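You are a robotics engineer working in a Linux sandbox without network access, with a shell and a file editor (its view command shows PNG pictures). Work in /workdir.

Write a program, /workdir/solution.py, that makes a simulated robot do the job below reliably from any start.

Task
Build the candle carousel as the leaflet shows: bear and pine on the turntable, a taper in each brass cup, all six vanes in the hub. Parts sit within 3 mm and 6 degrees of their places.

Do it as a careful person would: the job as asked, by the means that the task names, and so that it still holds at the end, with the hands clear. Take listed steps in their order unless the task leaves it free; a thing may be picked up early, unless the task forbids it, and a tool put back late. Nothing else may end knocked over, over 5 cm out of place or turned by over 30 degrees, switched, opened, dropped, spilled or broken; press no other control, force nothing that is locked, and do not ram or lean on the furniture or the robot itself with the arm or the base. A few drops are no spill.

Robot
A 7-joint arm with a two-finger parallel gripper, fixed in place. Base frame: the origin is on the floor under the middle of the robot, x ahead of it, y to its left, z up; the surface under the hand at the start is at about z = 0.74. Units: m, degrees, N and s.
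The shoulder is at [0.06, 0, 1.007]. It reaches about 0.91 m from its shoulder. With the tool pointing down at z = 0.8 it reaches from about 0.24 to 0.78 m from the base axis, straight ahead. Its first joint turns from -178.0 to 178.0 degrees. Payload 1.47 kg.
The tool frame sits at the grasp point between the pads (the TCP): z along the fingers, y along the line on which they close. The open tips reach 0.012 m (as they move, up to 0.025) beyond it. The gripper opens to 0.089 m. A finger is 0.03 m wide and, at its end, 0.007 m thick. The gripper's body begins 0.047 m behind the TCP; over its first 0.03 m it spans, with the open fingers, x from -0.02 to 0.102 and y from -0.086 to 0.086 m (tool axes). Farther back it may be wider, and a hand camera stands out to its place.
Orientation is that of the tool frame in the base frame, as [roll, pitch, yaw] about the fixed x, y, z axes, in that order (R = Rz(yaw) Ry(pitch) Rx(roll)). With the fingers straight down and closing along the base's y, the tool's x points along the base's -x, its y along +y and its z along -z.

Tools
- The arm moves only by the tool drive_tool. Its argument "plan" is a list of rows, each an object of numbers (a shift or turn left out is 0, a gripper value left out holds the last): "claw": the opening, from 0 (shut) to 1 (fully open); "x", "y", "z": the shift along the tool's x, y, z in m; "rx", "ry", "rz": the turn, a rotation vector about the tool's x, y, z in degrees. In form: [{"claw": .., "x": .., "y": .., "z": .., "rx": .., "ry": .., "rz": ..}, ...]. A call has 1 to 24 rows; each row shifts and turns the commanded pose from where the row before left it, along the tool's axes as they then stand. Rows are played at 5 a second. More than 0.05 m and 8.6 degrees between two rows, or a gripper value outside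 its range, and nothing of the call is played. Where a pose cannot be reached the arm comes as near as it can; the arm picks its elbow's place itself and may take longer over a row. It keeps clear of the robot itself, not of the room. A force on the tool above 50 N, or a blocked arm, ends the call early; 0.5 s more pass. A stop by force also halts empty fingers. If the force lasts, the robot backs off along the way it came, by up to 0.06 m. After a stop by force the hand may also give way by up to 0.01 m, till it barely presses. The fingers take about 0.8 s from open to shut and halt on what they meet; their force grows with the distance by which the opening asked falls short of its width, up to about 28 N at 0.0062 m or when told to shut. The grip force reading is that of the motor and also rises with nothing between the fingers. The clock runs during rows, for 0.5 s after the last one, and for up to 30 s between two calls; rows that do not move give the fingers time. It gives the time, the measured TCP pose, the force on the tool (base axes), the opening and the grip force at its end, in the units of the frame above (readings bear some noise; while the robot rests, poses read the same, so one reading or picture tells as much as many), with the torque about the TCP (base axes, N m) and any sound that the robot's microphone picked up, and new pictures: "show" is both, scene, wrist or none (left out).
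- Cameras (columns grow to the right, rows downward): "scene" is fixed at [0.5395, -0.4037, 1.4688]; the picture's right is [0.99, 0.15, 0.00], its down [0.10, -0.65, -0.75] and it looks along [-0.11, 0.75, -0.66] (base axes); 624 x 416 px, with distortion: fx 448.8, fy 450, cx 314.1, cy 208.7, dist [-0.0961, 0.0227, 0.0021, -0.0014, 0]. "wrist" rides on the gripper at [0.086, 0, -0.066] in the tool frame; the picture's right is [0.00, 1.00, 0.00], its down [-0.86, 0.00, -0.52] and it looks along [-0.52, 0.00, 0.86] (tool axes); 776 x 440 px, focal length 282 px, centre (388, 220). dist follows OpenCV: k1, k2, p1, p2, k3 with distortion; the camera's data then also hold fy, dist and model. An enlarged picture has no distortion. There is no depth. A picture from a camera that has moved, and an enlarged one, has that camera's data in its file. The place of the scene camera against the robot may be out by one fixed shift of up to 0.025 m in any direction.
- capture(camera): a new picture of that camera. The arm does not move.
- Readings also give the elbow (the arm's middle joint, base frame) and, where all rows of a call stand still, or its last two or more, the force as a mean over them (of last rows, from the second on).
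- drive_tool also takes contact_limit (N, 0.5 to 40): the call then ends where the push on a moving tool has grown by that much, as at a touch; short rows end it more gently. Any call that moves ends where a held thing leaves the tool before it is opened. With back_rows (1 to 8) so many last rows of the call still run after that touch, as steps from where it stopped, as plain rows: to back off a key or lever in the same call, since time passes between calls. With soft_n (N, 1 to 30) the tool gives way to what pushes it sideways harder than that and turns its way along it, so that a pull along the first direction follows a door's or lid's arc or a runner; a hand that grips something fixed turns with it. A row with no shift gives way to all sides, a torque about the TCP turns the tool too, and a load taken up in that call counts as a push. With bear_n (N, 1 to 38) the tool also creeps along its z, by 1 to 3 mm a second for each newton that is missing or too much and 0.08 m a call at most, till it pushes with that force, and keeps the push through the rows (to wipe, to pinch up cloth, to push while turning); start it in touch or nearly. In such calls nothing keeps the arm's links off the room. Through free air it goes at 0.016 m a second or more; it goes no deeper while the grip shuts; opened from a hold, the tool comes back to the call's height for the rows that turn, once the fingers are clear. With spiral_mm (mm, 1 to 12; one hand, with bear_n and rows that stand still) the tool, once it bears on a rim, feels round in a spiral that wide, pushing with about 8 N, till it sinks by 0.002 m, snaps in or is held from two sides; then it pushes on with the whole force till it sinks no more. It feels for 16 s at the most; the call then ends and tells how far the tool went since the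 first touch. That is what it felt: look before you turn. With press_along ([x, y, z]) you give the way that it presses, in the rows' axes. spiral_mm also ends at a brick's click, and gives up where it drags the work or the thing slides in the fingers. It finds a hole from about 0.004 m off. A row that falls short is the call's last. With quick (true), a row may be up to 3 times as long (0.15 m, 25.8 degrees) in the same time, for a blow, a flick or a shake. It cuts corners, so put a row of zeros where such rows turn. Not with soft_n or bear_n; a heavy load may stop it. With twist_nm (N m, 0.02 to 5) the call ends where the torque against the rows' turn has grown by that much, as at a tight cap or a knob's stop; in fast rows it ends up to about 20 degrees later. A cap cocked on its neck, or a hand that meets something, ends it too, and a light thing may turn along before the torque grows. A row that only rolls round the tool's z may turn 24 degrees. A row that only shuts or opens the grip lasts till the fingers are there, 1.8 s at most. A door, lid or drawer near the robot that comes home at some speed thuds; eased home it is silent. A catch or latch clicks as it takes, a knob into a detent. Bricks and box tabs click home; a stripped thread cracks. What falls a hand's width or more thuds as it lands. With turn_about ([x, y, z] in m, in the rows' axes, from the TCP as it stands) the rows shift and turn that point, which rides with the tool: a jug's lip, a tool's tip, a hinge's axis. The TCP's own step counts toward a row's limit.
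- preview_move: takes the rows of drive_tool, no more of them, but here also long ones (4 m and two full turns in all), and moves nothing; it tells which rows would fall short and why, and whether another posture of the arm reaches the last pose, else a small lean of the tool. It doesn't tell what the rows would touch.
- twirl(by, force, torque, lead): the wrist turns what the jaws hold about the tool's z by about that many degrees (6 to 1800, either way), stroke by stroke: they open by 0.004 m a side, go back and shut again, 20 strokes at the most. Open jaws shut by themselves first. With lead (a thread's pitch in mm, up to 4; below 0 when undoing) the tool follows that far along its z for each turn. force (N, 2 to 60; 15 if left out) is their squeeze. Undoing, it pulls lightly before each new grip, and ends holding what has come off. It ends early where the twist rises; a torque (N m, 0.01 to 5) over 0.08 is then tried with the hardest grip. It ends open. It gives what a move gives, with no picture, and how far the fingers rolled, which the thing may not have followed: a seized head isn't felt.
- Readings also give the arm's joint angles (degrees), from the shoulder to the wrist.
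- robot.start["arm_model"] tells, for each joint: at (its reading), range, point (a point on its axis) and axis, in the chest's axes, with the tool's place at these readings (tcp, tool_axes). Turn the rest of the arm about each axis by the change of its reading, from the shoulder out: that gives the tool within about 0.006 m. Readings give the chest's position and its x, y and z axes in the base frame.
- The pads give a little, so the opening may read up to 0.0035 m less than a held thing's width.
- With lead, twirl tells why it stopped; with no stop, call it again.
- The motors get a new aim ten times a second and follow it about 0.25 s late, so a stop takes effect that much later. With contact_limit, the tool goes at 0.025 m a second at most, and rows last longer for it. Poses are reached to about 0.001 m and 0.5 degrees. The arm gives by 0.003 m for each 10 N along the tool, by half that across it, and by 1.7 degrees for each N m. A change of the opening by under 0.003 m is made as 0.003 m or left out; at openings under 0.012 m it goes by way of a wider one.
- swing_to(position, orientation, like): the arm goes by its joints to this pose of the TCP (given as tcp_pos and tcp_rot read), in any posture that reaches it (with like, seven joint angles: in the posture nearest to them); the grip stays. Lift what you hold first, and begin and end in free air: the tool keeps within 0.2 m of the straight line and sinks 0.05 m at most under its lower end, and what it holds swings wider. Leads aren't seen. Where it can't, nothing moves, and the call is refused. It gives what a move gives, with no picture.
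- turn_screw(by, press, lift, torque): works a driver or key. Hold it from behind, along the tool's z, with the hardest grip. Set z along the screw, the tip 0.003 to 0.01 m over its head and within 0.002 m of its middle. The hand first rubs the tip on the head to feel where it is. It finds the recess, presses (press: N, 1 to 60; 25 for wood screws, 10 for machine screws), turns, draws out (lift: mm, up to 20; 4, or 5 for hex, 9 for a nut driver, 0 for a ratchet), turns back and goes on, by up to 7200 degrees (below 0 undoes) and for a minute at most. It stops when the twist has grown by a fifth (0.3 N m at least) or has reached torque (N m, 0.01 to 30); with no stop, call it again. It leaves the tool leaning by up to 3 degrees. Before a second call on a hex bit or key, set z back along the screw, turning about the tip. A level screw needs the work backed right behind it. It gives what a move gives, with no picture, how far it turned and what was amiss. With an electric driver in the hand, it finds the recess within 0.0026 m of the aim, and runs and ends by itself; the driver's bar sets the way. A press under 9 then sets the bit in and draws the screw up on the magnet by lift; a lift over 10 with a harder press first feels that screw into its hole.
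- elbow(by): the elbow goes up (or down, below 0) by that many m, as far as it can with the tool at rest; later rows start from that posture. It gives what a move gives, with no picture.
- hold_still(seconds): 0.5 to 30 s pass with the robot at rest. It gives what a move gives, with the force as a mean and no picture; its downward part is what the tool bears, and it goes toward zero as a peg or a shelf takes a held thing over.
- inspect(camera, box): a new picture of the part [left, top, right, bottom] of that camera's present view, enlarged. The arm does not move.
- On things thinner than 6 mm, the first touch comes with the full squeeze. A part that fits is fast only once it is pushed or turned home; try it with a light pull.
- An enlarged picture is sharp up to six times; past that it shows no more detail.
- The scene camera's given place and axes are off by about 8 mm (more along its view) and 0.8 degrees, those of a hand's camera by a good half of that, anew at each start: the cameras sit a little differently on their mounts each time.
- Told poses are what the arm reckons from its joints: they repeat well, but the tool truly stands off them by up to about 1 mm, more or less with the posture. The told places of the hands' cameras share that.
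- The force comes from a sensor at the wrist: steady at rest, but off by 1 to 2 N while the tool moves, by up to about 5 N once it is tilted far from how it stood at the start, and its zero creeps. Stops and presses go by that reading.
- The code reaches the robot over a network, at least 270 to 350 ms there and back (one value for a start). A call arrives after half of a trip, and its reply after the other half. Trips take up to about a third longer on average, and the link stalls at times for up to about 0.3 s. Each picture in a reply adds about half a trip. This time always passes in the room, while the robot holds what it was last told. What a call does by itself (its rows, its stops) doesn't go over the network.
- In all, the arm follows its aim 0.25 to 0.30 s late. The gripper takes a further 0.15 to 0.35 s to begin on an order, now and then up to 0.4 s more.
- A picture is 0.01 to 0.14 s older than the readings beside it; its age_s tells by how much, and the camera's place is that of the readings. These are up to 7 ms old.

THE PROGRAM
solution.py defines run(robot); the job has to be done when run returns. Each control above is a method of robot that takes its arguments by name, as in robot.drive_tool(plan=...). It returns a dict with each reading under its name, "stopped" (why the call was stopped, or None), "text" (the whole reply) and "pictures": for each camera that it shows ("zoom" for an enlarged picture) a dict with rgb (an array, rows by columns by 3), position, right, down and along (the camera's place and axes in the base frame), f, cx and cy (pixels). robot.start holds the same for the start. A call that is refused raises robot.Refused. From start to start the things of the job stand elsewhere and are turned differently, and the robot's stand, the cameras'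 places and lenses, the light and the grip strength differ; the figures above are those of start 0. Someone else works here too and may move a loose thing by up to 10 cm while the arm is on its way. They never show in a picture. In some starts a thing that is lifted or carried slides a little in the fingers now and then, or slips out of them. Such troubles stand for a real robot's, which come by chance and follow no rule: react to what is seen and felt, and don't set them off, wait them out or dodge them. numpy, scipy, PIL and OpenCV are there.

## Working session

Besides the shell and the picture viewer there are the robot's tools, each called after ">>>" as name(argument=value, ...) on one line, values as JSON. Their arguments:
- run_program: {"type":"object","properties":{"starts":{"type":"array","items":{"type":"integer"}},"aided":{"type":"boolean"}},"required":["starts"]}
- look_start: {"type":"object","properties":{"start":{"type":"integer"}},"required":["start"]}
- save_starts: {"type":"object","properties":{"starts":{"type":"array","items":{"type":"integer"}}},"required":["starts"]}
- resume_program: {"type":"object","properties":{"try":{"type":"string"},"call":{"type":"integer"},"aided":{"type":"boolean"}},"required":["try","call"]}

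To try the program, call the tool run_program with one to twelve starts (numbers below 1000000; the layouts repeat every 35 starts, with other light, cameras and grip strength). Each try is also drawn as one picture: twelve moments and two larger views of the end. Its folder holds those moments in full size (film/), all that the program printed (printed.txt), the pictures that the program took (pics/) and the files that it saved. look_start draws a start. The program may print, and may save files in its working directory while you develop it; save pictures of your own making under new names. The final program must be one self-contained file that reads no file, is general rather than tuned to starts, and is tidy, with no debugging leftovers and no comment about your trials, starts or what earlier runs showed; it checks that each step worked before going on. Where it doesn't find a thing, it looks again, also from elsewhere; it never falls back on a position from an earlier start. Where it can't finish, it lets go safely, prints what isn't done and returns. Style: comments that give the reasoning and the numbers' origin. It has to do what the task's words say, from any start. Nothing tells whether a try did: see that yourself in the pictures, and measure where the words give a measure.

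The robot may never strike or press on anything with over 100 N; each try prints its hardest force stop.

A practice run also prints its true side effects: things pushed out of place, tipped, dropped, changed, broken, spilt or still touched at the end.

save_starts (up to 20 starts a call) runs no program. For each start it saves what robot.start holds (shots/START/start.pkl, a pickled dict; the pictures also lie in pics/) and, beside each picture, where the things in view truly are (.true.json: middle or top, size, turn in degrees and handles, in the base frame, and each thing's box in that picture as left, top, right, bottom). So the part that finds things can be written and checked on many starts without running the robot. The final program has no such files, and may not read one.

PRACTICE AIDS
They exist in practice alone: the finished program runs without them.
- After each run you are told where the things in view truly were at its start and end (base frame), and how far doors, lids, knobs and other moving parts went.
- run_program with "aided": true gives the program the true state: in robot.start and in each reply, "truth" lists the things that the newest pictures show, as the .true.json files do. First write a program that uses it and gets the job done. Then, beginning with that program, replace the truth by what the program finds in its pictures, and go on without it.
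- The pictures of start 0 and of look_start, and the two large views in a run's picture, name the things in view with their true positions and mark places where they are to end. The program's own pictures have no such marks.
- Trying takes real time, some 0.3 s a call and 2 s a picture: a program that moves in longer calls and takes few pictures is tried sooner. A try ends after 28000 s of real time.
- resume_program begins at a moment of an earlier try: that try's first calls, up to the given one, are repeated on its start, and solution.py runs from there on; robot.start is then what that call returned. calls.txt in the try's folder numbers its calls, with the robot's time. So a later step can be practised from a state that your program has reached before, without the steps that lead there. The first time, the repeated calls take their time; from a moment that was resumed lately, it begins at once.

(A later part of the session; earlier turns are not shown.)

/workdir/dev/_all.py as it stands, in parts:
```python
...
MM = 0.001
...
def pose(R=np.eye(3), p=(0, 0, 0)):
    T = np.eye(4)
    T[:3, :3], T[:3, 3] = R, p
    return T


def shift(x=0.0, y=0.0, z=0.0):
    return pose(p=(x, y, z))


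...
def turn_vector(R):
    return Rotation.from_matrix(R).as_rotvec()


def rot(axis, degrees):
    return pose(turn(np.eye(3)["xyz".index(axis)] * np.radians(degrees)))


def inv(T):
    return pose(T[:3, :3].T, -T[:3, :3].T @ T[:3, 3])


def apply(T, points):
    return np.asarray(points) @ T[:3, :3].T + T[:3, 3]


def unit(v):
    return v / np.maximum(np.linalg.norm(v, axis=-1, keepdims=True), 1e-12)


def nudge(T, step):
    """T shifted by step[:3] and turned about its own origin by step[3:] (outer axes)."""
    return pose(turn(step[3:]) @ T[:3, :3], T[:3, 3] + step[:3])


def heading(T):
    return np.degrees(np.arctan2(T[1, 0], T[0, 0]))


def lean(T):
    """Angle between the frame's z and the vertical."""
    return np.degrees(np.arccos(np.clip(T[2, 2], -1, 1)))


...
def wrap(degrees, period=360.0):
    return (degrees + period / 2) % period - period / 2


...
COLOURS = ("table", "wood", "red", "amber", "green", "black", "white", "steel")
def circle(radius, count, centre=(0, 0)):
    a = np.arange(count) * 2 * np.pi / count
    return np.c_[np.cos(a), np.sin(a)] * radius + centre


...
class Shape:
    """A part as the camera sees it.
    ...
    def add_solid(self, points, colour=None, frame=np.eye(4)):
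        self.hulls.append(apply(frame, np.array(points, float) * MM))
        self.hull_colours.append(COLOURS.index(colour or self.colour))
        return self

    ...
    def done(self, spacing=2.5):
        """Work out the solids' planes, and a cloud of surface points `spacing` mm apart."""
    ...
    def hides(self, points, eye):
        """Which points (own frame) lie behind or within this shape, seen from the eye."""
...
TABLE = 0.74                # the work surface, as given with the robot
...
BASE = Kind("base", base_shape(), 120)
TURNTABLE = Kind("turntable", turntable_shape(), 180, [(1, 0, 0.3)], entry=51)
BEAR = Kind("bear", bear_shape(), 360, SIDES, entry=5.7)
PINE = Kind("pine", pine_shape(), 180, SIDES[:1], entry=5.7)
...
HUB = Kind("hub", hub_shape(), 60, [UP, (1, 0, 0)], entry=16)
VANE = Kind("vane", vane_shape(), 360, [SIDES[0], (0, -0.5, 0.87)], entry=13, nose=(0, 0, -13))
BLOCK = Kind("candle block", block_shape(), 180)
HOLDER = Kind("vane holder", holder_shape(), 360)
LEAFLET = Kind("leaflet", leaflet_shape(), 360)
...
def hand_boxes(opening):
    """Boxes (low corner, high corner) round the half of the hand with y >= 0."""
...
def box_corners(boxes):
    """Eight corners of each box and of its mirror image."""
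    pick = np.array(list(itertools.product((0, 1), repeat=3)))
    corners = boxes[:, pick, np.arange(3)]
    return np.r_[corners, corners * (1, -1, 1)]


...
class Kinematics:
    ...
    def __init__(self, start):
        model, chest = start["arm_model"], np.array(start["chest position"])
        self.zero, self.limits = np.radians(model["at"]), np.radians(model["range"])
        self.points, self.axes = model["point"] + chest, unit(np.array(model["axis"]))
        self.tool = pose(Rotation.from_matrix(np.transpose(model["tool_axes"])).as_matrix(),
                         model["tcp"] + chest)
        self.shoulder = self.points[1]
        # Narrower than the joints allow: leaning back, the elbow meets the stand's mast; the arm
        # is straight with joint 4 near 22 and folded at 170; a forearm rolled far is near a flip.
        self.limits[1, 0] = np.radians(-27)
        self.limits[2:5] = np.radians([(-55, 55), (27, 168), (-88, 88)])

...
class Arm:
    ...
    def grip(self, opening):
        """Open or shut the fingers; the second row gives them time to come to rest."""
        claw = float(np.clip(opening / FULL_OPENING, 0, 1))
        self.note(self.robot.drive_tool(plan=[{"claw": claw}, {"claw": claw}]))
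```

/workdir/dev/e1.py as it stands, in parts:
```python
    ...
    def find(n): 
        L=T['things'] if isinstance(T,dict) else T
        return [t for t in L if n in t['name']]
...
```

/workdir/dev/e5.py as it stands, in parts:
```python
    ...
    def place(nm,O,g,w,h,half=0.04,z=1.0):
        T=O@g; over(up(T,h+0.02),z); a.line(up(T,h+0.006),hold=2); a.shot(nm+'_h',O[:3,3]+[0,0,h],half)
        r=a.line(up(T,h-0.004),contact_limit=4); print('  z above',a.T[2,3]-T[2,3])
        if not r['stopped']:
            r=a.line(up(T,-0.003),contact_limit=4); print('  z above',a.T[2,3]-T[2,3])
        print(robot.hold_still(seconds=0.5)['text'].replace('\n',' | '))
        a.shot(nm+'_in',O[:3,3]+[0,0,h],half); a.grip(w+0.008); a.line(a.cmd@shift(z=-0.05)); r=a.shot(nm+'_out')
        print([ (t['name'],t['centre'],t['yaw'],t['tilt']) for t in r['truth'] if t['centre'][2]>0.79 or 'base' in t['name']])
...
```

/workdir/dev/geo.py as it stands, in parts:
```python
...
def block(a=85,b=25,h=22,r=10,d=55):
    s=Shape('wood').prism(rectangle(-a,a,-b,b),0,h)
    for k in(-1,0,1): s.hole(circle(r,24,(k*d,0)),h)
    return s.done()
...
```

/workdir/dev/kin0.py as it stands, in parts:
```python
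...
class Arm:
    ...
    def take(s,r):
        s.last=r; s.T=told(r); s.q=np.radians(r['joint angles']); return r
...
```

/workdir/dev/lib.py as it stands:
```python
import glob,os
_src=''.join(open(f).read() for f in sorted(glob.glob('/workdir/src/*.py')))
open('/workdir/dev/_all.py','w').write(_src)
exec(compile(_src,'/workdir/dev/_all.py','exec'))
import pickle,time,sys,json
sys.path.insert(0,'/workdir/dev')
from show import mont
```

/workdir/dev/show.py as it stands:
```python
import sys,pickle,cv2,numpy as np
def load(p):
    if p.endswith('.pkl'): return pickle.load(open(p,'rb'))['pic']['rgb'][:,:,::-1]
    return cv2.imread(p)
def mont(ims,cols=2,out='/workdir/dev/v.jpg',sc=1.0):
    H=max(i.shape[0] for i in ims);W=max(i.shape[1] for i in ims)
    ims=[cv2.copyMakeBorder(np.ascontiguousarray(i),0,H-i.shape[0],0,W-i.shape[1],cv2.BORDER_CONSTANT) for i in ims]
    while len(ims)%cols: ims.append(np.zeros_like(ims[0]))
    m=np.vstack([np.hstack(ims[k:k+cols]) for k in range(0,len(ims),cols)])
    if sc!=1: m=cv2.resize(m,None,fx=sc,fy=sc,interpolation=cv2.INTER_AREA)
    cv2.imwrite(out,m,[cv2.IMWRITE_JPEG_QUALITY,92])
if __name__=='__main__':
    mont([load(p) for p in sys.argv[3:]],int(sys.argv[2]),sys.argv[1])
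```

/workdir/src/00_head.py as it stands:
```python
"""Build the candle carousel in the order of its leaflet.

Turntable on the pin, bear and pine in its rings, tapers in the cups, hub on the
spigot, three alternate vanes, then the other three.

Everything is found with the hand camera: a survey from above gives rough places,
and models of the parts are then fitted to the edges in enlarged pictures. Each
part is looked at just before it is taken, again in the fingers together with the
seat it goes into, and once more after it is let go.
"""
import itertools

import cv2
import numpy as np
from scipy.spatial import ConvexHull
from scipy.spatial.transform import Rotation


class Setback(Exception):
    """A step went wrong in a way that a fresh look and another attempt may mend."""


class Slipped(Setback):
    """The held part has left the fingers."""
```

```bash
cd /workdir; cat > src/50_vision.py <<'E'


# ---------------------------------------------------------------------------
# Pictures, and fitting a shape's edges to them
# ---------------------------------------------------------------------------

# Each colour's range in log(red / green), log(blue / green) and log(green), counted from the
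# table's own green: that takes out the camera's colour cast and most of its exposure.
HUES = {"table": ((-0.13, 0.16), (-0.15, 0.10), (-1.6, 0.8)),
        "wood": ((0.22, 0.75), (-0.52, 0.00), (-1.6, 9)),
        "red": ((0.50, 9), (-0.05, 9), (-9, 9)),
        "amber": ((0.10, 1.10), (-9, -0.45), (-9, 9)),
        "green": ((-9, -0.13), (-9, 0.2), (-9, 0.2)),
        "black": ((0.08, 0.44), (0.00, 0.60), (-9, -0.05)),
        "white": ((0.10, 0.33), (0.07, 0.32), (0.0, 9)),
        "steel": ((-9, 9), (-9, 9), (-9, 9))}
HUE_RANGES = np.array([HUES[name] for name in COLOURS], np.float32)


def hues(rgb):
    logs = np.log(np.maximum(rgb, 0) + np.float32(6))
    return np.stack([logs[..., 0] - logs[..., 1], logs[..., 2] - logs[..., 1], logs[..., 1]], -1)


class Lens:
    """What is learnt about the hand camera: its true seat, and how it shows the table."""

    def __init__(self):
        self.correction, self.table_hue = np.eye(4), np.zeros(3, np.float32)

    def learn_hue(self, views):
        samples = np.vstack([hues(view.blurred(1.0)[::4, ::4]).reshape(-1, 3) for view in views])
        self.table_hue = np.median(samples[(samples[:, :2] < -0.05).all(1)], axis=0)

    def likeness(self, rgb, colour):
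        """From 0 to 1: how well the pixels match the colour (an index, or one for each row)."""
        hue, ranges = hues(rgb) - self.table_hue, HUE_RANGES[colour]
        inside = np.minimum(hue - ranges[..., 0], ranges[..., 1] - hue) / (0.08, 0.08, 0.3)
        return np.clip(inside.min(-1) + 0.5, 0, 1).astype(np.float32)


@functools.lru_cache(64)
def hand_shape(opening_mm):
    """The part of the hand that its camera can see, a little enlarged away from the grip."""
    boxes = hand_boxes(opening_mm * MM)[:6] + MM * np.array([(-0.7, 0, 0), (0.7, 0.7, 0.7)])
    boxes[:, 0, 2] = np.maximum(boxes[:, 0, 2], -70 * MM)
    shape = Shape("black")
    for corners in box_corners(boxes):
        shape.add_solid(corners / MM)
    return shape.done(0)


class View:
    """One picture of the hand camera, with where the hand was."""

    def __init__(self, picture, tool, opening, lens):
        self.rgb, self.f, self.lens, self.tool = picture["rgb"], picture["f"], lens, tool
        self.centre = np.array([picture["cx"], picture["cy"]]) - 0.5
        self.size = np.array(self.rgb.shape[1::-1])
        axes = np.transpose([picture["right"], picture["down"], picture["along"]])
        self.told = pose(Rotation.from_matrix(axes).as_matrix(), picture["position"])
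        self.hand = hand_shape(round(opening / MM * 2) / 2)
        self.cache = {}

    @property
    def camera(self):
        return self.told @ self.lens.correction

    def project(self, points):
        """Pixels and depths of points in the base frame."""
        X = apply(inv(self.camera), points)
        return X[..., :2] / np.maximum(X[..., 2:], 1e-3) * self.f + self.centre, X[..., 2]

    def shows(self, points, border=3):
        pixels, depth = self.project(points)
        return (depth > 0.02) & ((pixels > border) & (pixels < self.size - 1 - border)).all(-1)

    def blurred(self, sigma):
        """Blurred by the nearest power of two; kept as bytes to spare memory."""
        sigma = 2.0 ** round(np.log2(sigma))
        if sigma not in self.cache:
            self.cache[sigma] = cv2.GaussianBlur(self.rgb, (0, 0), 0.8 * sigma)
        return self.cache[sigma].astype(np.float32)

    def colour_map(self, colour):
        if colour not in self.cache:
            likeness = self.lens.likeness(self.blurred(1.0), COLOURS.index(colour))
            self.cache[colour] = (255 * likeness).astype(np.uint8)
        return self.cache[colour]

    def cover(self, bodies):
        """A mask of the pixels that these (shape, pose) pairs take up."""
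        mask = np.zeros(self.size[::-1], np.uint8)
        for shape, T in bodies:
            for hull in shape.hulls:
                pixels, depth = self.project(apply(T, hull))
                if depth.min() > 0.005:
                    cv2.fillConvexPoly(mask, cv2.convexHull(pixels.round().astype(np.int32)), 1)
        return cv2.dilate(mask, np.ones((3, 3), np.uint8))

    def hidden(self, points, bodies):
        """Which points lie behind the hand or behind these (shape, pose) pairs."""
        eye, hidden = self.camera[:3, 3], np.zeros(len(points), bool)
        for shape, T in [(self.hand, self.tool), *bodies]:
            hidden |= shape.hides(apply(inv(T), points), apply(inv(T), eye))
        return hidden


class Edges:
    """Points along a shape's visible edges in one view, each matched to an edge in the picture.

    offset is how far (m, at the point's depth) the picture's edge lies along the normal.
    """

    def __init__(self, shape, T, view, reach, others=(), most=260):
        self.view = view
        self.sample(shape, T, others, most)
        self.count = len(self.points)
        if self.count:
            self.match(reach)

    def sample(self, shape, T, others, most):
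        view, E = self.view, shape.edges
        eye = apply(inv(T), view.camera[:3, 3])
        sight = unit(eye - E[:, :3])
        facing = np.c_[(sight * E[:, 6:9]).sum(1), (sight * E[:, 9:12]).sum(1)]
        (a, depth), (b, far_depth) = (view.project(apply(T, E[:, k:k + 3])) for k in (0, 3))
        outline = (facing[:, 0] > 0) != (facing[:, 1] > 0)
        # A crease counts only where both its faces are some pixels wide.
        crease = (E[:, 14] == 0) & ((facing * E[:, 12:14]).min(1) * view.f > 3.5 * depth)
        framed = ((np.maximum(a, b) > 0) & (np.minimum(a, b) < view.size)).all(1)
        length = np.linalg.norm(b - a, axis=1) * ((outline | crease) & framed)
        ends = np.cumsum(length * (np.minimum(depth, far_depth) > 0.02))
        spacing = max(3.0, ends[-1] / most)
        along = np.arange(spacing / 2, ends[-1], spacing)
        e = np.searchsorted(ends, along)
        own = E[e, 3:6] + (E[e, :3] - E[e, 3:6]) * ((ends[e] - along) / length[e])[:, None]
        points = apply(T, own)
        keep = view.shows(points) & ~shape.hides(own, eye)
        keep[keep] = ~view.hidden(points[keep], others)
        e, self.points = e[keep], points[keep]
        self.pixels, self.depth = view.project(self.points)
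        self.outline, self.colour = outline[e], E[e, 15].astype(int)
        normal = unit(b - a)[e][:, ::-1] * (1, -1)
        outward = view.project(apply(T, own[keep] + MM * (E[e, 6:9] + E[e, 9:12])))[0] - self.pixels
        self.normal = np.where((normal * outward).sum(1, keepdims=True) < 0, -normal, normal)
        self.share = keep.sum() / max(len(keep), 1)

    def match(self, reach):
        view, rows = self.view, np.arange(self.count)
        scale = self.depth / view.f
        reach = max(reach / np.median(scale), 2.0)
        step = max(0.5, reach / 10)
        ruler, image = np.arange(-16, 17) * step, view.blurred(max(step, 1.0))
        profile = 0
        for aside in (-1.5, 0, 1.5):
            start = self.pixels + self.normal[:, ::-1] * (1, -1) * aside * max(step, 1.0)
            grid = (start[:, None] + self.normal[:, None] * ruler[:, None]).astype(np.float32)
            profile = profile + cv2.remap(image, grid[..., 0], grid[..., 1], cv2.INTER_CUBIC,
                                          borderMode=cv2.BORDER_REPLICATE) / 3
        slope = np.linalg.norm(profile[:, 4:-2] - profile[:, 2:-4], axis=2)
        before, middle, after = slope[:, :-2], slope[:, 1:-1], slope[:, 2:]
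        contrast = middle / min(step, 1.0) / (profile[:, 4:-4].mean(2) + 30)
        strength = contrast ** 2 / (contrast ** 2 + 0.07 ** 2)
        # An outline is best where the part's colour ends; a crease has that colour on both sides.
        own = view.lens.likeness(profile, self.colour[:, None])
        inner, outer = (own[:, :-8] + own[:, 1:-7]) / 2, (own[:, 8:] + own[:, 7:-1]) / 2
        fitting = inner * np.where(self.outline[:, None], 1 - 0.6 * outer, 0.4 + 0.6 * outer)
        merit = ((middle > before) & (middle >= after)) * strength * (0.15 + fitting)
        merit *= np.exp(-0.5 * (ruler[4:-4] / (0.7 * reach)) ** 2)
        best = merit.argmax(1)
        a, b, c = before[rows, best], middle[rows, best], after[rows, best]
        peak = np.clip(0.5 * (a - c) / np.minimum(a - 2 * b + c, -1e-6), -0.5, 0.5)
        self.offset = (ruler[4:-4][best] + peak * step) * scale
        self.quality = (merit.max(1) > 0) * strength[rows, best] * (0.3 + 0.7 * inner[rows, best])
        self.importance = np.where(self.outline, 1.0, 0.4)
        # What a view can be off by: the model's sizes, the camera's seat, a part of a pixel.
        self.noise = 0.1 * MM + 0.0015 * np.median(self.depth) + 0.3 * np.median(scale)

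    def gradient(self):
        """How the offset's aim changes as a point moves (base frame)."""
        slant = (self.normal * (self.pixels - self.view.centre)).sum(1) / self.view.f
        return np.c_[self.normal, -slant] @ self.view.camera[:3, :3].T

    def weight(self):
        """The errors within a view go together, so it counts as a dozen measurements at most."""
        return self.quality * self.importance * 12 / max(self.count, 40) / self.noise ** 2

    def support(self):
        """How much of the edges is borne out by the picture, and how much there is in all."""
        close = np.exp(-0.5 * (self.offset / (0.7 * self.noise)) ** 2)
        part = self.importance * self.share / self.count
        return np.array([(part * close * self.quality).sum(), part.sum()])


def robust_step(J, offset, weight, noise, reach, stiffness, pull):
    """Least squares with a prior; offsets far from the bulk count less in each round."""
    step = np.zeros(J.shape[1])
    for width in (1.0, 0.7, 0.5, 0.35, 0.25):
        misfit = (offset - J @ step) / np.maximum(width * reach, 0.6 * noise)
        w = weight / (1 + misfit ** 2) ** 2
        step = np.linalg.solve(J.T @ (J * w[:, None]) + stiffness,
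                               J.T @ (w * offset) + stiffness @ pull)
    return step


def stiffness_of(sigma, axes=np.eye(3)):
    """The prior's weights from its spreads: three in mm and three in degrees, along `axes`."""
    spread = np.r_[np.array(sigma[:3]) * MM, np.radians(sigma[3:])]
    frame = np.kron(np.eye(2), axes)
    return frame @ np.diag(spread ** -2.0) @ frame.T


def offset_to(T, goal):
    return np.r_[goal[:3, 3] - T[:3, 3], turn_vector(goal[:3, :3] @ T[:3, :3].T)]


# Spreads of a pose's prior: shifts in mm, turns in degrees.
STANDING = (15, 15, 0.6, 0.15, 0.15, 25)
FREE = (15, 15, 12, 30, 30, 30)
# How far (mm) edges are looked for in each round of a fit.
FROM_AFAR, NEARBY = (9, 6, 4, 2.5, 1.5, 1), (3, 2, 1.2, 0.8)

Fit = collections.namedtuple("Fit", "pose support seen")


def fit(shape, prior, views, sigma=STANDING, reaches=FROM_AFAR, others=(), axes=np.eye(3),
        start=None):
    """Move the shape till its edges lie on those in the pictures.

    support is the share of its edges that the pictures bear out; seen counts the views,
    each by the share of the edges that it shows.
    """
    T, stiffness = prior if start is None else start, stiffness_of(sigma, axes)
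    for reach in (*reaches, None):
        found = [Edges(shape, T, view, (reach or 1) * MM, others) for view in views]
        found = [edges for edges in found if edges.count >= 6]
        if not found:
            return Fit(T, 0.0, 0.0)
        if reach is None:
            borne_out, total = sum(edges.support() for edges in found)
            return Fit(T, borne_out / total, sum(edges.share for edges in found))
        G = np.vstack([edges.gradient() for edges in found])
        arm = np.vstack([edges.points for edges in found]) - T[:3, 3]
        T = nudge(T, robust_step(
            np.c_[G, np.cross(arm, G)], np.concatenate([edges.offset for edges in found]),
            np.concatenate([edges.weight() for edges in found]),
            np.concatenate([np.full(edges.count, edges.noise) for edges in found]),
            reach * MM, stiffness, offset_to(T, prior)))


def calibrate(lens, shape, T, views, others=()):
    """Fit the camera's seat together with a standing thing of known size; gives its pose.

    The seat is given as off by about 5 mm and half a degree. Views with the hand turned
    differently tell it from the thing's place.
    """
    stiffness = stiffness_of(STANDING)
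    stiffness = np.block([[stiffness, 0 * stiffness],
                          [0 * stiffness, stiffness_of((6, 6, 6, 0.8, 0.8, 0.8))]])
    prior = T
    for reach in (12, 12, *FROM_AFAR, 1):
        found = [Edges(shape, T, view, reach * MM, others, 500) for view in views]
        found = [edges for edges in found if edges.count >= 6]
        if not found:
            break
        rows = []
        for edges in found:
            G, camera = edges.gradient(), edges.view.camera
            seen = G @ camera[:3, :3]
            rows.append(np.c_[G, np.cross(edges.points - T[:3, 3], G), -seen,
                              -np.cross(apply(inv(camera), edges.points), seen)])
        step = robust_step(
            np.vstack(rows), np.concatenate([edges.offset for edges in found]),
            np.concatenate([4 * edges.weight() for edges in found]),
            np.concatenate([np.full(edges.count, edges.noise) for edges in found]), reach * MM,
            stiffness, np.r_[offset_to(T, prior), -offset_to(np.eye(4), lens.correction)])
        T, lens.correction = nudge(T, step[:6]), lens.correction @ nudge(np.eye(4), step[6:])
    return T


# ---------------------------------------------------------------------------
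# Searching the table for a kind of thing
# ---------------------------------------------------------------------------

CELL, STOREY = 3 * MM, 6 * MM


@functools.lru_cache(None)
def template(kind, rest):
    """Points of the top side, with their colours, and points just outside its outline."""
    cloud = apply(kind.rests[rest], kind.shape.cloud)
    cell = max(CELL, kind.shape.radius / 22)
    index = np.round(cloud[:, :2] / cell).astype(int)
    low = index.min(0) - 4
    top = np.full(index.max(0) - low + 5, -1)
    order = np.argsort(cloud[:, 2])
    top[tuple((index[order] - low).T)] = order
    filled = top >= 0
    away, nearest = ndimage.distance_transform_edt(~ndimage.binary_closing(filled),
                                                   return_indices=True)
    within = top[ndimage.binary_erosion(filled, [[0, 1, 0], [1, 1, 1], [0, 1, 0]])]
    ring = (away > 1) & (away <= 2)
    beside = top[tuple(nearest[:, ring])]
    outside = np.c_[(np.argwhere(ring) + low) * cell, cloud[beside, 2]][beside >= 0]
    within = within[np.linspace(0, len(within) - 1, min(len(within), 70)).astype(int)]
    outside = outside[np.linspace(0, len(outside) - 1, min(len(outside), 45)).astype(int)]
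    return cloud[within], kind.shape.cloud_colours[within], outside


class TopView:
    """Several pictures laid onto level planes over a square of the table.

    A point on a thing's top has that thing's colour in every picture, so a pose can be
    scored by looking its template's points up at their own heights.
    """

    def __init__(self, views, centre, half):
        self.views, self.low = views, np.array(centre[:2]) - half
        self.count = int(2 * half / CELL)
        self.clear = [255 - 255 * view.cover([(view.hand, view.tool)]) for view in views]
        self.explain([])

    def explain(self, bodies):
        """What these known (shape, pose) pairs cover speaks neither for nor against a find."""
        self.covered, self.layers = [view.cover(bodies) for view in self.views], {}

    def layer(self, colour, storey):
        if (colour, storey) not in self.layers:
            total = np.zeros((self.count, self.count), np.float32)
            for view, clear, covered in zip(self.views, self.clear, self.covered):
                image = (clear if colour == "clear" else clear * covered if colour == "known"
                         else np.minimum(view.colour_map(colour), clear) * (1 - covered))
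                M = inv(view.camera) @ shift(*self.low, TABLE + storey * STOREY)
                H = np.array([[view.f, 0, view.centre[0]], [0, view.f, view.centre[1]], [0, 0, 1]])
                H = H @ np.c_[M[:3, 1] * CELL, M[:3, 0] * CELL, M[:3, 3]]
                steps = np.arange(self.count, dtype=np.float32)
                ahead = H[2, 0] * steps + H[2, 1] * steps[:, None] + H[2, 2] > 0.02
                total += ahead * cv2.warpPerspective(image, H, total.shape,
                                                     flags=cv2.INTER_LINEAR | cv2.WARP_INVERSE_MAP)
            if colour != "clear":
                total /= np.maximum(self.layer("clear", storey), 255)
            self.layers[colour, storey] = total
        return self.layers[colour, storey]

    def table_outline(self):
        green = ndimage.binary_opening(self.layer("table", 0) > 0.5, np.ones((3, 3)))
        labels, _ = ndimage.label(ndimage.binary_closing(green, np.ones((5, 5))))
        largest = np.argmax(np.bincount(labels.ravel())[1:]) + 1
        return ConvexHull(np.argwhere(labels == largest) * CELL + self.low).equations

    def search(self, kind, outline, rests=(0,), heights=(0,), most=6):
        """The likeliest poses, as (score, pose), best first; a perfect match scores 1."""
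        finds = []
        for rest, height in itertools.product(rests, heights):
            finds += self.scan(kind, rest, height, outline, most)
        kept = []
        for score, T in sorted(finds, key=lambda find: -find[0]):
            if not any(alike(kind, T, other, 0.3 * kind.shape.radius, 25) for _, other in kept):
                kept.append((score, T))
        return kept[:most]

    def scan(self, kind, rest, height, outline, most):
        within, colours, outside = template(kind, rest)
        storeys = np.round((np.r_[within[:, 2], outside[:, 2]] + height) / STOREY).astype(int)
        storeys = np.where(storeys > 8, storeys // 3 * 3 + 1, storeys)
        own = kind.shape.colour
        maps = {key: self.layer(COLOURS[key[0]], key[1]) + 0.4 * self.layer("known", key[1])
                for key in set(zip(colours, storeys))}
        layers = ([maps[key].ravel() for key in zip(colours, storeys)]
                  + [self.layer(own, storey).ravel() for storey in storeys[len(within):]])
        weights = np.r_[np.full(len(within), 1 / len(within)), np.full(len(outside), -1 / len(outside))]
        # Only cells that show the colour of the template's middle point can be its place.
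        middle = np.argmin(np.linalg.norm(within[:, :2] - within[:, :2].mean(0), axis=1))
        cells = np.argwhere(self.layer(COLOURS[colours[middle]], storeys[middle]) > 0.25)
        places = cells * CELL + self.low
        stride = 1 + int(kind.shape.radius / 0.08)
        cells = cells[((places @ outline[:, :2].T + outline[:, 2]).max(1) < 0.02)
                      & (cells % stride == 0).all(1)]
        if not len(cells):
            return []
        points = np.r_[within, outside] - within[middle]
        period = 360 if rest else kind.period or 1
        finds, flat = [], cells @ (self.count, 1)
        for yaw in np.arange(0, period, 6 if kind.shape.radius > 0.05 else 12):
            hops = np.round(apply(rot("z", yaw), points)[:, :2] / CELL).astype(int) @ (self.count, 1)
            score = sum(w * layer.take(flat + hop, mode="clip")
                        for w, layer, hop in zip(weights, layers, hops))
            for _ in range(min(most, 4)):
                best = score.argmax()
                T = (shift(*(cells[best] * CELL + self.low), TABLE + height) @ rot("z", yaw)
                     @ shift(*-within[middle, :2]) @ kind.rests[rest])
                finds.append((float(score[best]), T))
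                score[np.abs(cells - cells[best]).max(1) * CELL < 0.5 * kind.shape.radius] = -9
        return [find for find in finds if find[0] > 0.2]


def alike(kind, A, B, distance, angle):
    """Whether two poses agree that closely, allowing for the kind's symmetry."""
    if np.linalg.norm(apply(A, kind.shape.centre) - apply(B, kind.shape.centre)) > distance:
        return False
    change = inv(A) @ B
    spin = wrap(heading(change), kind.period) if kind.period else 0
    return lean(change) < angle and abs(spin) < angle
E
python - <<'E'
p='/workdir/src/00_head.py'; s=open(p).read()
s=s.replace("import itertools\n","import collections\nimport functools\nimport itertools\n").replace("from scipy.spatial import ConvexHull","from scipy import ndimage\nfrom scipy.spatial import ConvexHull")
open(p,'w').write(s)
E
cat >> dev/lib.py <<'E'
np.set_printoptions(precision=1,suppress=True,linewidth=170)
def overlay(v,bodies,im=None,others=()):
    im=v.rgb[:,:,::-1].copy() if im is None else im
    for sh,T in bodies:
        e=Edges(sh,T,v,0.001,others)
        if e.count:
            for p,s in zip(e.pixels,e.outline): cv2.circle(im,(int(p[0]*16),int(p[1]*16)),12,(255,0,255) if s else (255,255,0),-1,cv2.LINE_AA,4)
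    return im
def eul(T): return Rotation.from_matrix(T[:3,:3]).as_euler('xyz',degrees=True)
NAMES={'base':'base','turntable':'turntable','bear':'bear','pine':'pine','taper':'taper','hub':'hub','vane':'carousel vane','candle block':'block','vane holder':'holder','leaflet':'leaflet'}
def versus(kind,T,tr):
    P=apply(T,kind.shape.corners); c=apply(T,kind.shape.centre)
    t=[t for t in tr if NAMES[kind.name] in t['name']]
    if not t: return 'no truth'
    t=min(t,key=lambda t:np.linalg.norm(c[:2]-t['centre'][:2]))
    return f"d{(c-t['centre'])*1e3} yaw {wrap(heading(T)-t['yaw'],kind.period or 1):.0f} tilt {lean(T):.0f}/{t['tilt']}"
E
cd dev; cat > t3.py <<'E'
from lib import *
for f in sys.argv[1:]:
    o,tr=pickle.load(open(f+'/data.pkl','rb')); lens=Lens(); t0=time.time()
    V=lambda n:[View(d['pic'],d['T'],d['width'],lens) for d in o if d['name']==n]
    vs=V('survey'); lens.learn_hue(vs); top=TopView(vs,(0.45,0.2),0.85); out=top.table_outline()
    s,T=top.search(BASE,out)[0]; F=fit(BASE.shape,T,vs); print(f,'base',round(s,2),round(F.support,2),versus(BASE,F.pose,tr),round(time.time()-t0,1))
    T=calibrate(lens,BASE.shape,F.pose,V('base')+vs); m=offset_to(np.eye(4),lens.correction)
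    print(' cal',np.round(m[:3]*1e3,2).tolist(),np.degrees(m[3:]).round(2).tolist(),[round(fit(BASE.shape,T,[v],reaches=()).support,2) for v in V('base')],versus(BASE,T,tr))
    known=[(BASE.shape,T)]
    for kind,n in((LEAFLET,1),(HUB,1),(TURNTABLE,1),(HOLDER,2),(BLOCK,1),(BEAR,1),(PINE,1),(VANE,6)):
        top.explain(known); t0=time.time()
        c=top.search(kind,out,heights=(0,0.012) if kind is VANE else (0,),most=n+2); t1=time.time()
        for s,T in c[:n+1]:
            F=fit(kind.shape,T,vs,FREE if kind is VANE else STANDING,others=known); print('  ',kind.name,round(s,2),round(F.support,2),round(F.seen,1),versus(kind,F.pose,tr))
        print('   time',round(t1-t0,1),round(time.time()-t1,1))
        known+=[(kind.shape,fit(kind.shape,T,vs,others=known).pose) for s,T in c[:n]]
    mont([overlay(v,known) for v in (vs[1],vs[2],vs[3],vs[7])],2,'v.jpg')
E
python t3.py ../runs/014_start33
```

```text
../runs/014_start33 base 0.87 0.32 d[-6.2 -0.8  0.6] yaw -0 tilt 0/0 1.3
 cal [3.3, -1.29, -2.88] [0.4, 0.01, 0.15] [np.float64(0.76), np.float64(0.7), np.float64(0.8), np.float64(0.69), np.float64(0.77)] d[-0.  -0.9  0.5] yaw -1 tilt 0/0
   leaflet 0.55 0.07 3.9 d[-57.6  29.9  -0.5] yaw -6 tilt 0/0
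   leaflet 0.51 0.09 4.0 d[  4.  -49.5  -0.5] yaw 174 tilt 0/0
   time 1.0 0.2
   hub 0.89 0.72 6.3 d[-0.2 -0.4  0.1] yaw 0 tilt 0/0
   hub 0.55 0.16 0.9 d[534.5 160.1  -0. ] yaw -7 tilt 0/0
   time 0.1 0.1
   turntable 0.89 0.57 3.6 d[-0.1 -0.   0.7] yaw 48 tilt 0/0
   turntable 0.87 0.61 3.5 d[-0.1 -0.   0.7] yaw 10 tilt 0/0
   time 0.5 0.3
   vane holder 0.89 0.73 4.8 d[-0.3 -0.7  0.2] yaw 0 tilt 0/0
   vane holder 0.82 0.38 4.7 d[ 0.4 -1.2  0. ] yaw -180 tilt 0/0
   vane holder 0.72 0.75 3.4 d[-0.1 -0.4  0.4] yaw 0 tilt 0/0
   time 0.2 0.4
   candle block 0.5 0.21 3.2 d[-466.8  431.8   -0. ] yaw 36 tilt 0/0
   candle block 0.46 0.28 3.7 d[-449.5  448.6    0. ] yaw 8 tilt 0/0
   time 0.2 0.2
   bear 0.68 0.46 3.3 d[-6.   3.6  0.2] yaw -179 tilt 0/0
   bear 0.66 0.55 3.4 d[0.4 0.  0.2] yaw 0 tilt 0/0
   time 0.6 0.2
   pine 0.59 0.59 3.7 d[ 0.7 -0.6  0.1] yaw 0 tilt 0/0
   pine 0.52 0.59 3.7 d[ 0.7 -0.7  0. ] yaw -0 tilt 0/0
   time 0.5 0.2
   vane 0.9 0.77 6.1 d[ 0.9 -0.1  1.4] yaw 0 tilt 33/33
   vane 0.89 0.69 7.4 d[-0.2 -0.1  0.8] yaw 0 tilt 31/33
   vane 0.89 0.8 2.0 d[1.  0.4 1.9] yaw -0 tilt 37/33
   vane 0.83 0.74 7.2 d[-0.2 -0.6  1. ] yaw -1 tilt 31/33
   vane 0.76 0.8 2.8 d[-0.   0.1  1.3] yaw 1 tilt 43/39
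   vane 0.7 0.85 3.4 d[-0.3 -0.5  0.3] yaw 0 tilt 5/5
   vane 0.65 0.33 3.9 d[ 25.4 -71.6  -0.8] yaw 22 tilt 42/39
   time 0.7 0.8
```

```bash
cd /workdir && ls -la . src dev runs && wc -l src/*.py dev/*.py
```

```text
.:
total 68
drwxr-xr-x  8 agent agent  4096 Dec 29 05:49 .
drwxr-xr-x 22 root  root   4096 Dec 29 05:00 ..
drwxr-xr-x  2 agent agent  4096 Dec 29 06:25 dev
drwxr-xr-x  2 agent agent  4096 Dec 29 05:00 pics
drwxr-xr-x 33 agent agent  4096 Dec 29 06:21 runs
drwxr-xr-x 40 agent agent  4096 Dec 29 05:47 shots
-rw-r--r--  1 agent agent 29554 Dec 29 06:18 solution.py
drwxr-xr-x  2 agent agent  4096 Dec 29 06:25 src
drwxr-xr-x  3 agent agent  4096 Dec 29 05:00 start0

dev:
total 4396
drwxr-xr-x 2 agent agent    4096 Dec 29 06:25 .
drwxr-xr-x 8 agent agent    4096 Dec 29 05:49 ..
-rw-r--r-- 1 agent agent   46900 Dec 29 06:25 _all.py
-rw-r--r-- 1 agent agent    2155 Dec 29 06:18 c1.py
-rw-r--r-- 1 agent agent     890 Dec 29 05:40 e1.py
-rw-r--r-- 1 agent agent    1189 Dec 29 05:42 e2.py
-rw-r--r-- 1 agent agent    2108 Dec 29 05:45 e3.py
-rw-r--r-- 1 agent agent    1589 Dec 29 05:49 e4.py
-rw-r--r-- 1 agent agent    2425 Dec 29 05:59 e5.py
-rw-r--r-- 1 agent agent    1415 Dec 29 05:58 g1.pkl
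-rw-r--r-- 1 agent agent    1827 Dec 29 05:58 g1.py
-rw-r--r-- 1 agent agent    1649 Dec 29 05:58 g2.py
-rw-r--r-- 1 agent agent    9481 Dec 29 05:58 geo.py
-rw-r--r-- 1 agent agent    5826 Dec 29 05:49 kin0.py
-rw-r--r-- 1 agent agent    1294 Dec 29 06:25 lib.py
-rw-r--r-- 1 agent agent 1130932 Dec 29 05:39 m0.jpg
-rw-r--r-- 1 agent agent 1147669 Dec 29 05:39 m1.jpg
-rw-r--r-- 1 agent agent 1014739 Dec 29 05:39 m2.jpg
-rw-r--r-- 1 agent agent    1141 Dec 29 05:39 mont.py
-rw-r--r-- 1 agent agent     753 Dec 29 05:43 show.py
-rw-r--r-- 1 agent agent    1117 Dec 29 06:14 spy.py
-rw-r--r-- 1 agent agent     838 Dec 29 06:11 t1.py
-rw-r--r-- 1 agent agent    2153 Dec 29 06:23 t2.py
-rw-r--r-- 1 agent agent    1412 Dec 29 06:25 t3.py
-rw-r--r-- 1 agent agent  431517 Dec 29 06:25 v.jpg
-rw-r--r-- 1 agent agent  434659 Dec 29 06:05 v2.jpg
-rw-r--r-- 1 agent agent  179851 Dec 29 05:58 v3.jpg
-rw-r--r-- 1 agent agent    2704 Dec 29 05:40 xlib.py

runs:
total 132
drwxr-xr-x 33 agent agent 4096 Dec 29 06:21 .
drwxr-xr-x  8 agent agent 4096 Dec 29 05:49 ..
drwxr-xr-x  3 agent agent 4096 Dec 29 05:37 002_start1
drwxr-xr-x  4 agent agent 4096 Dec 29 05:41 004_start0
drwxr-xr-x  4 agent agent 4096 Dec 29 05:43 005_start0
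drwxr-xr-x  4 agent agent 4096 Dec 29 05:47 006_start0
drwxr-xr-x  4 agent agent 4096 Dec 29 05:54 008_start0
drwxr-xr-x  4 agent agent 4096 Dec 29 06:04 009_start0
drwxr-xr-x  4 agent agent 4096 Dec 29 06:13 010_start0
drwxr-xr-x  4 agent agent 4096 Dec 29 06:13 010_start12
drwxr-xr-x  4 agent agent 4096 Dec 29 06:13 010_start16
drwxr-xr-x  4 agent agent 4096 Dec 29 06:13 010_start2
drwxr-xr-x  4 agent agent 4096 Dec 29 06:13 010_start22
drwxr-xr-x  4 agent agent 4096 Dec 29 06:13 010_start28
drwxr-xr-x  4 agent agent 4096 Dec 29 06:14 010_start30
drwxr-xr-x  4 agent agent 4096 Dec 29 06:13 010_start33
drwxr-xr-x  4 agent agent 4096 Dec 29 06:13 010_start4
drwxr-xr-x  4 agent agent 4096 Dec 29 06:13 010_start5
drwxr-xr-x  4 agent agent 4096 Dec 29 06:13 010_start7
drwxr-xr-x  4 agent agent 4096 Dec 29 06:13 010_start9
drwxr-xr-x  4 agent agent 4096 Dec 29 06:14 011_start33
drwxr-xr-x  4 agent agent 4096 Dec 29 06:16 012_start0
drwxr-xr-x  4 agent agent 4096 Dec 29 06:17 013_start33
drwxr-xr-x  4 agent agent 4096 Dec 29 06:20 014_start33
drwxr-xr-x  4 agent agent 4096 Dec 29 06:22 015_start12
drwxr-xr-x  4 agent agent 4096 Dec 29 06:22 015_start16
drwxr-xr-x  4 agent agent 4096 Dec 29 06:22 015_start2
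drwxr-xr-x  4 agent agent 4096 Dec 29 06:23 015_start22
drwxr-xr-x  4 agent agent 4096 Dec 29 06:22 015_start30
drwxr-xr-x  4 agent agent 4096 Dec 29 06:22 015_start4
drwxr-xr-x  4 agent agent 4096 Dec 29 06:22 015_start5
drwxr-xr-x  4 agent agent 4096 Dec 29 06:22 015_start7
drwxr-xr-x  4 agent agent 4096 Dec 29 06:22 015_start9

src:
total 68
drwxr-xr-x 2 agent agent  4096 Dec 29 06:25 .
drwxr-xr-x 8 agent agent  4096 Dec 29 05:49 ..
-rw-r--r-- 1 agent agent   872 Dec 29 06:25 00_head.py
-rw-r--r-- 1 agent agent  1634 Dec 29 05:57 10_geometry.py
-rw-r--r-- 1 agent agent  8174 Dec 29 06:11 20_shape.py
-rw-r--r-- 1 agent agent  5539 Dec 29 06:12 30_kit.py
-rw-r--r-- 1 agent agent 10125 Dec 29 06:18 40_arm.py
-rw-r--r-- 1 agent agent 20556 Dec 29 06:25 50_vision.py
    27 src/00_head.py
    67 src/10_geometry.py
   169 src/20_shape.py
   124 src/30_kit.py
   197 src/40_arm.py
   404 src/50_vision.py
   988 dev/_all.py
    38 dev/c1.py
    18 dev/e1.py
    25 dev/e2.py
    40 dev/e3.py
    25 dev/e4.py
    36 dev/e5.py
    22 dev/g1.py
    18 dev/g2.py
   143 dev/geo.py
    93 dev/kin0.py
    23 dev/lib.py
    18 dev/mont.py
    13 dev/show.py
    23 dev/spy.py
    11 dev/t1.py
    28 dev/t2.py
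    17 dev/t3.py
    53 dev/xlib.py
  2620 total
```

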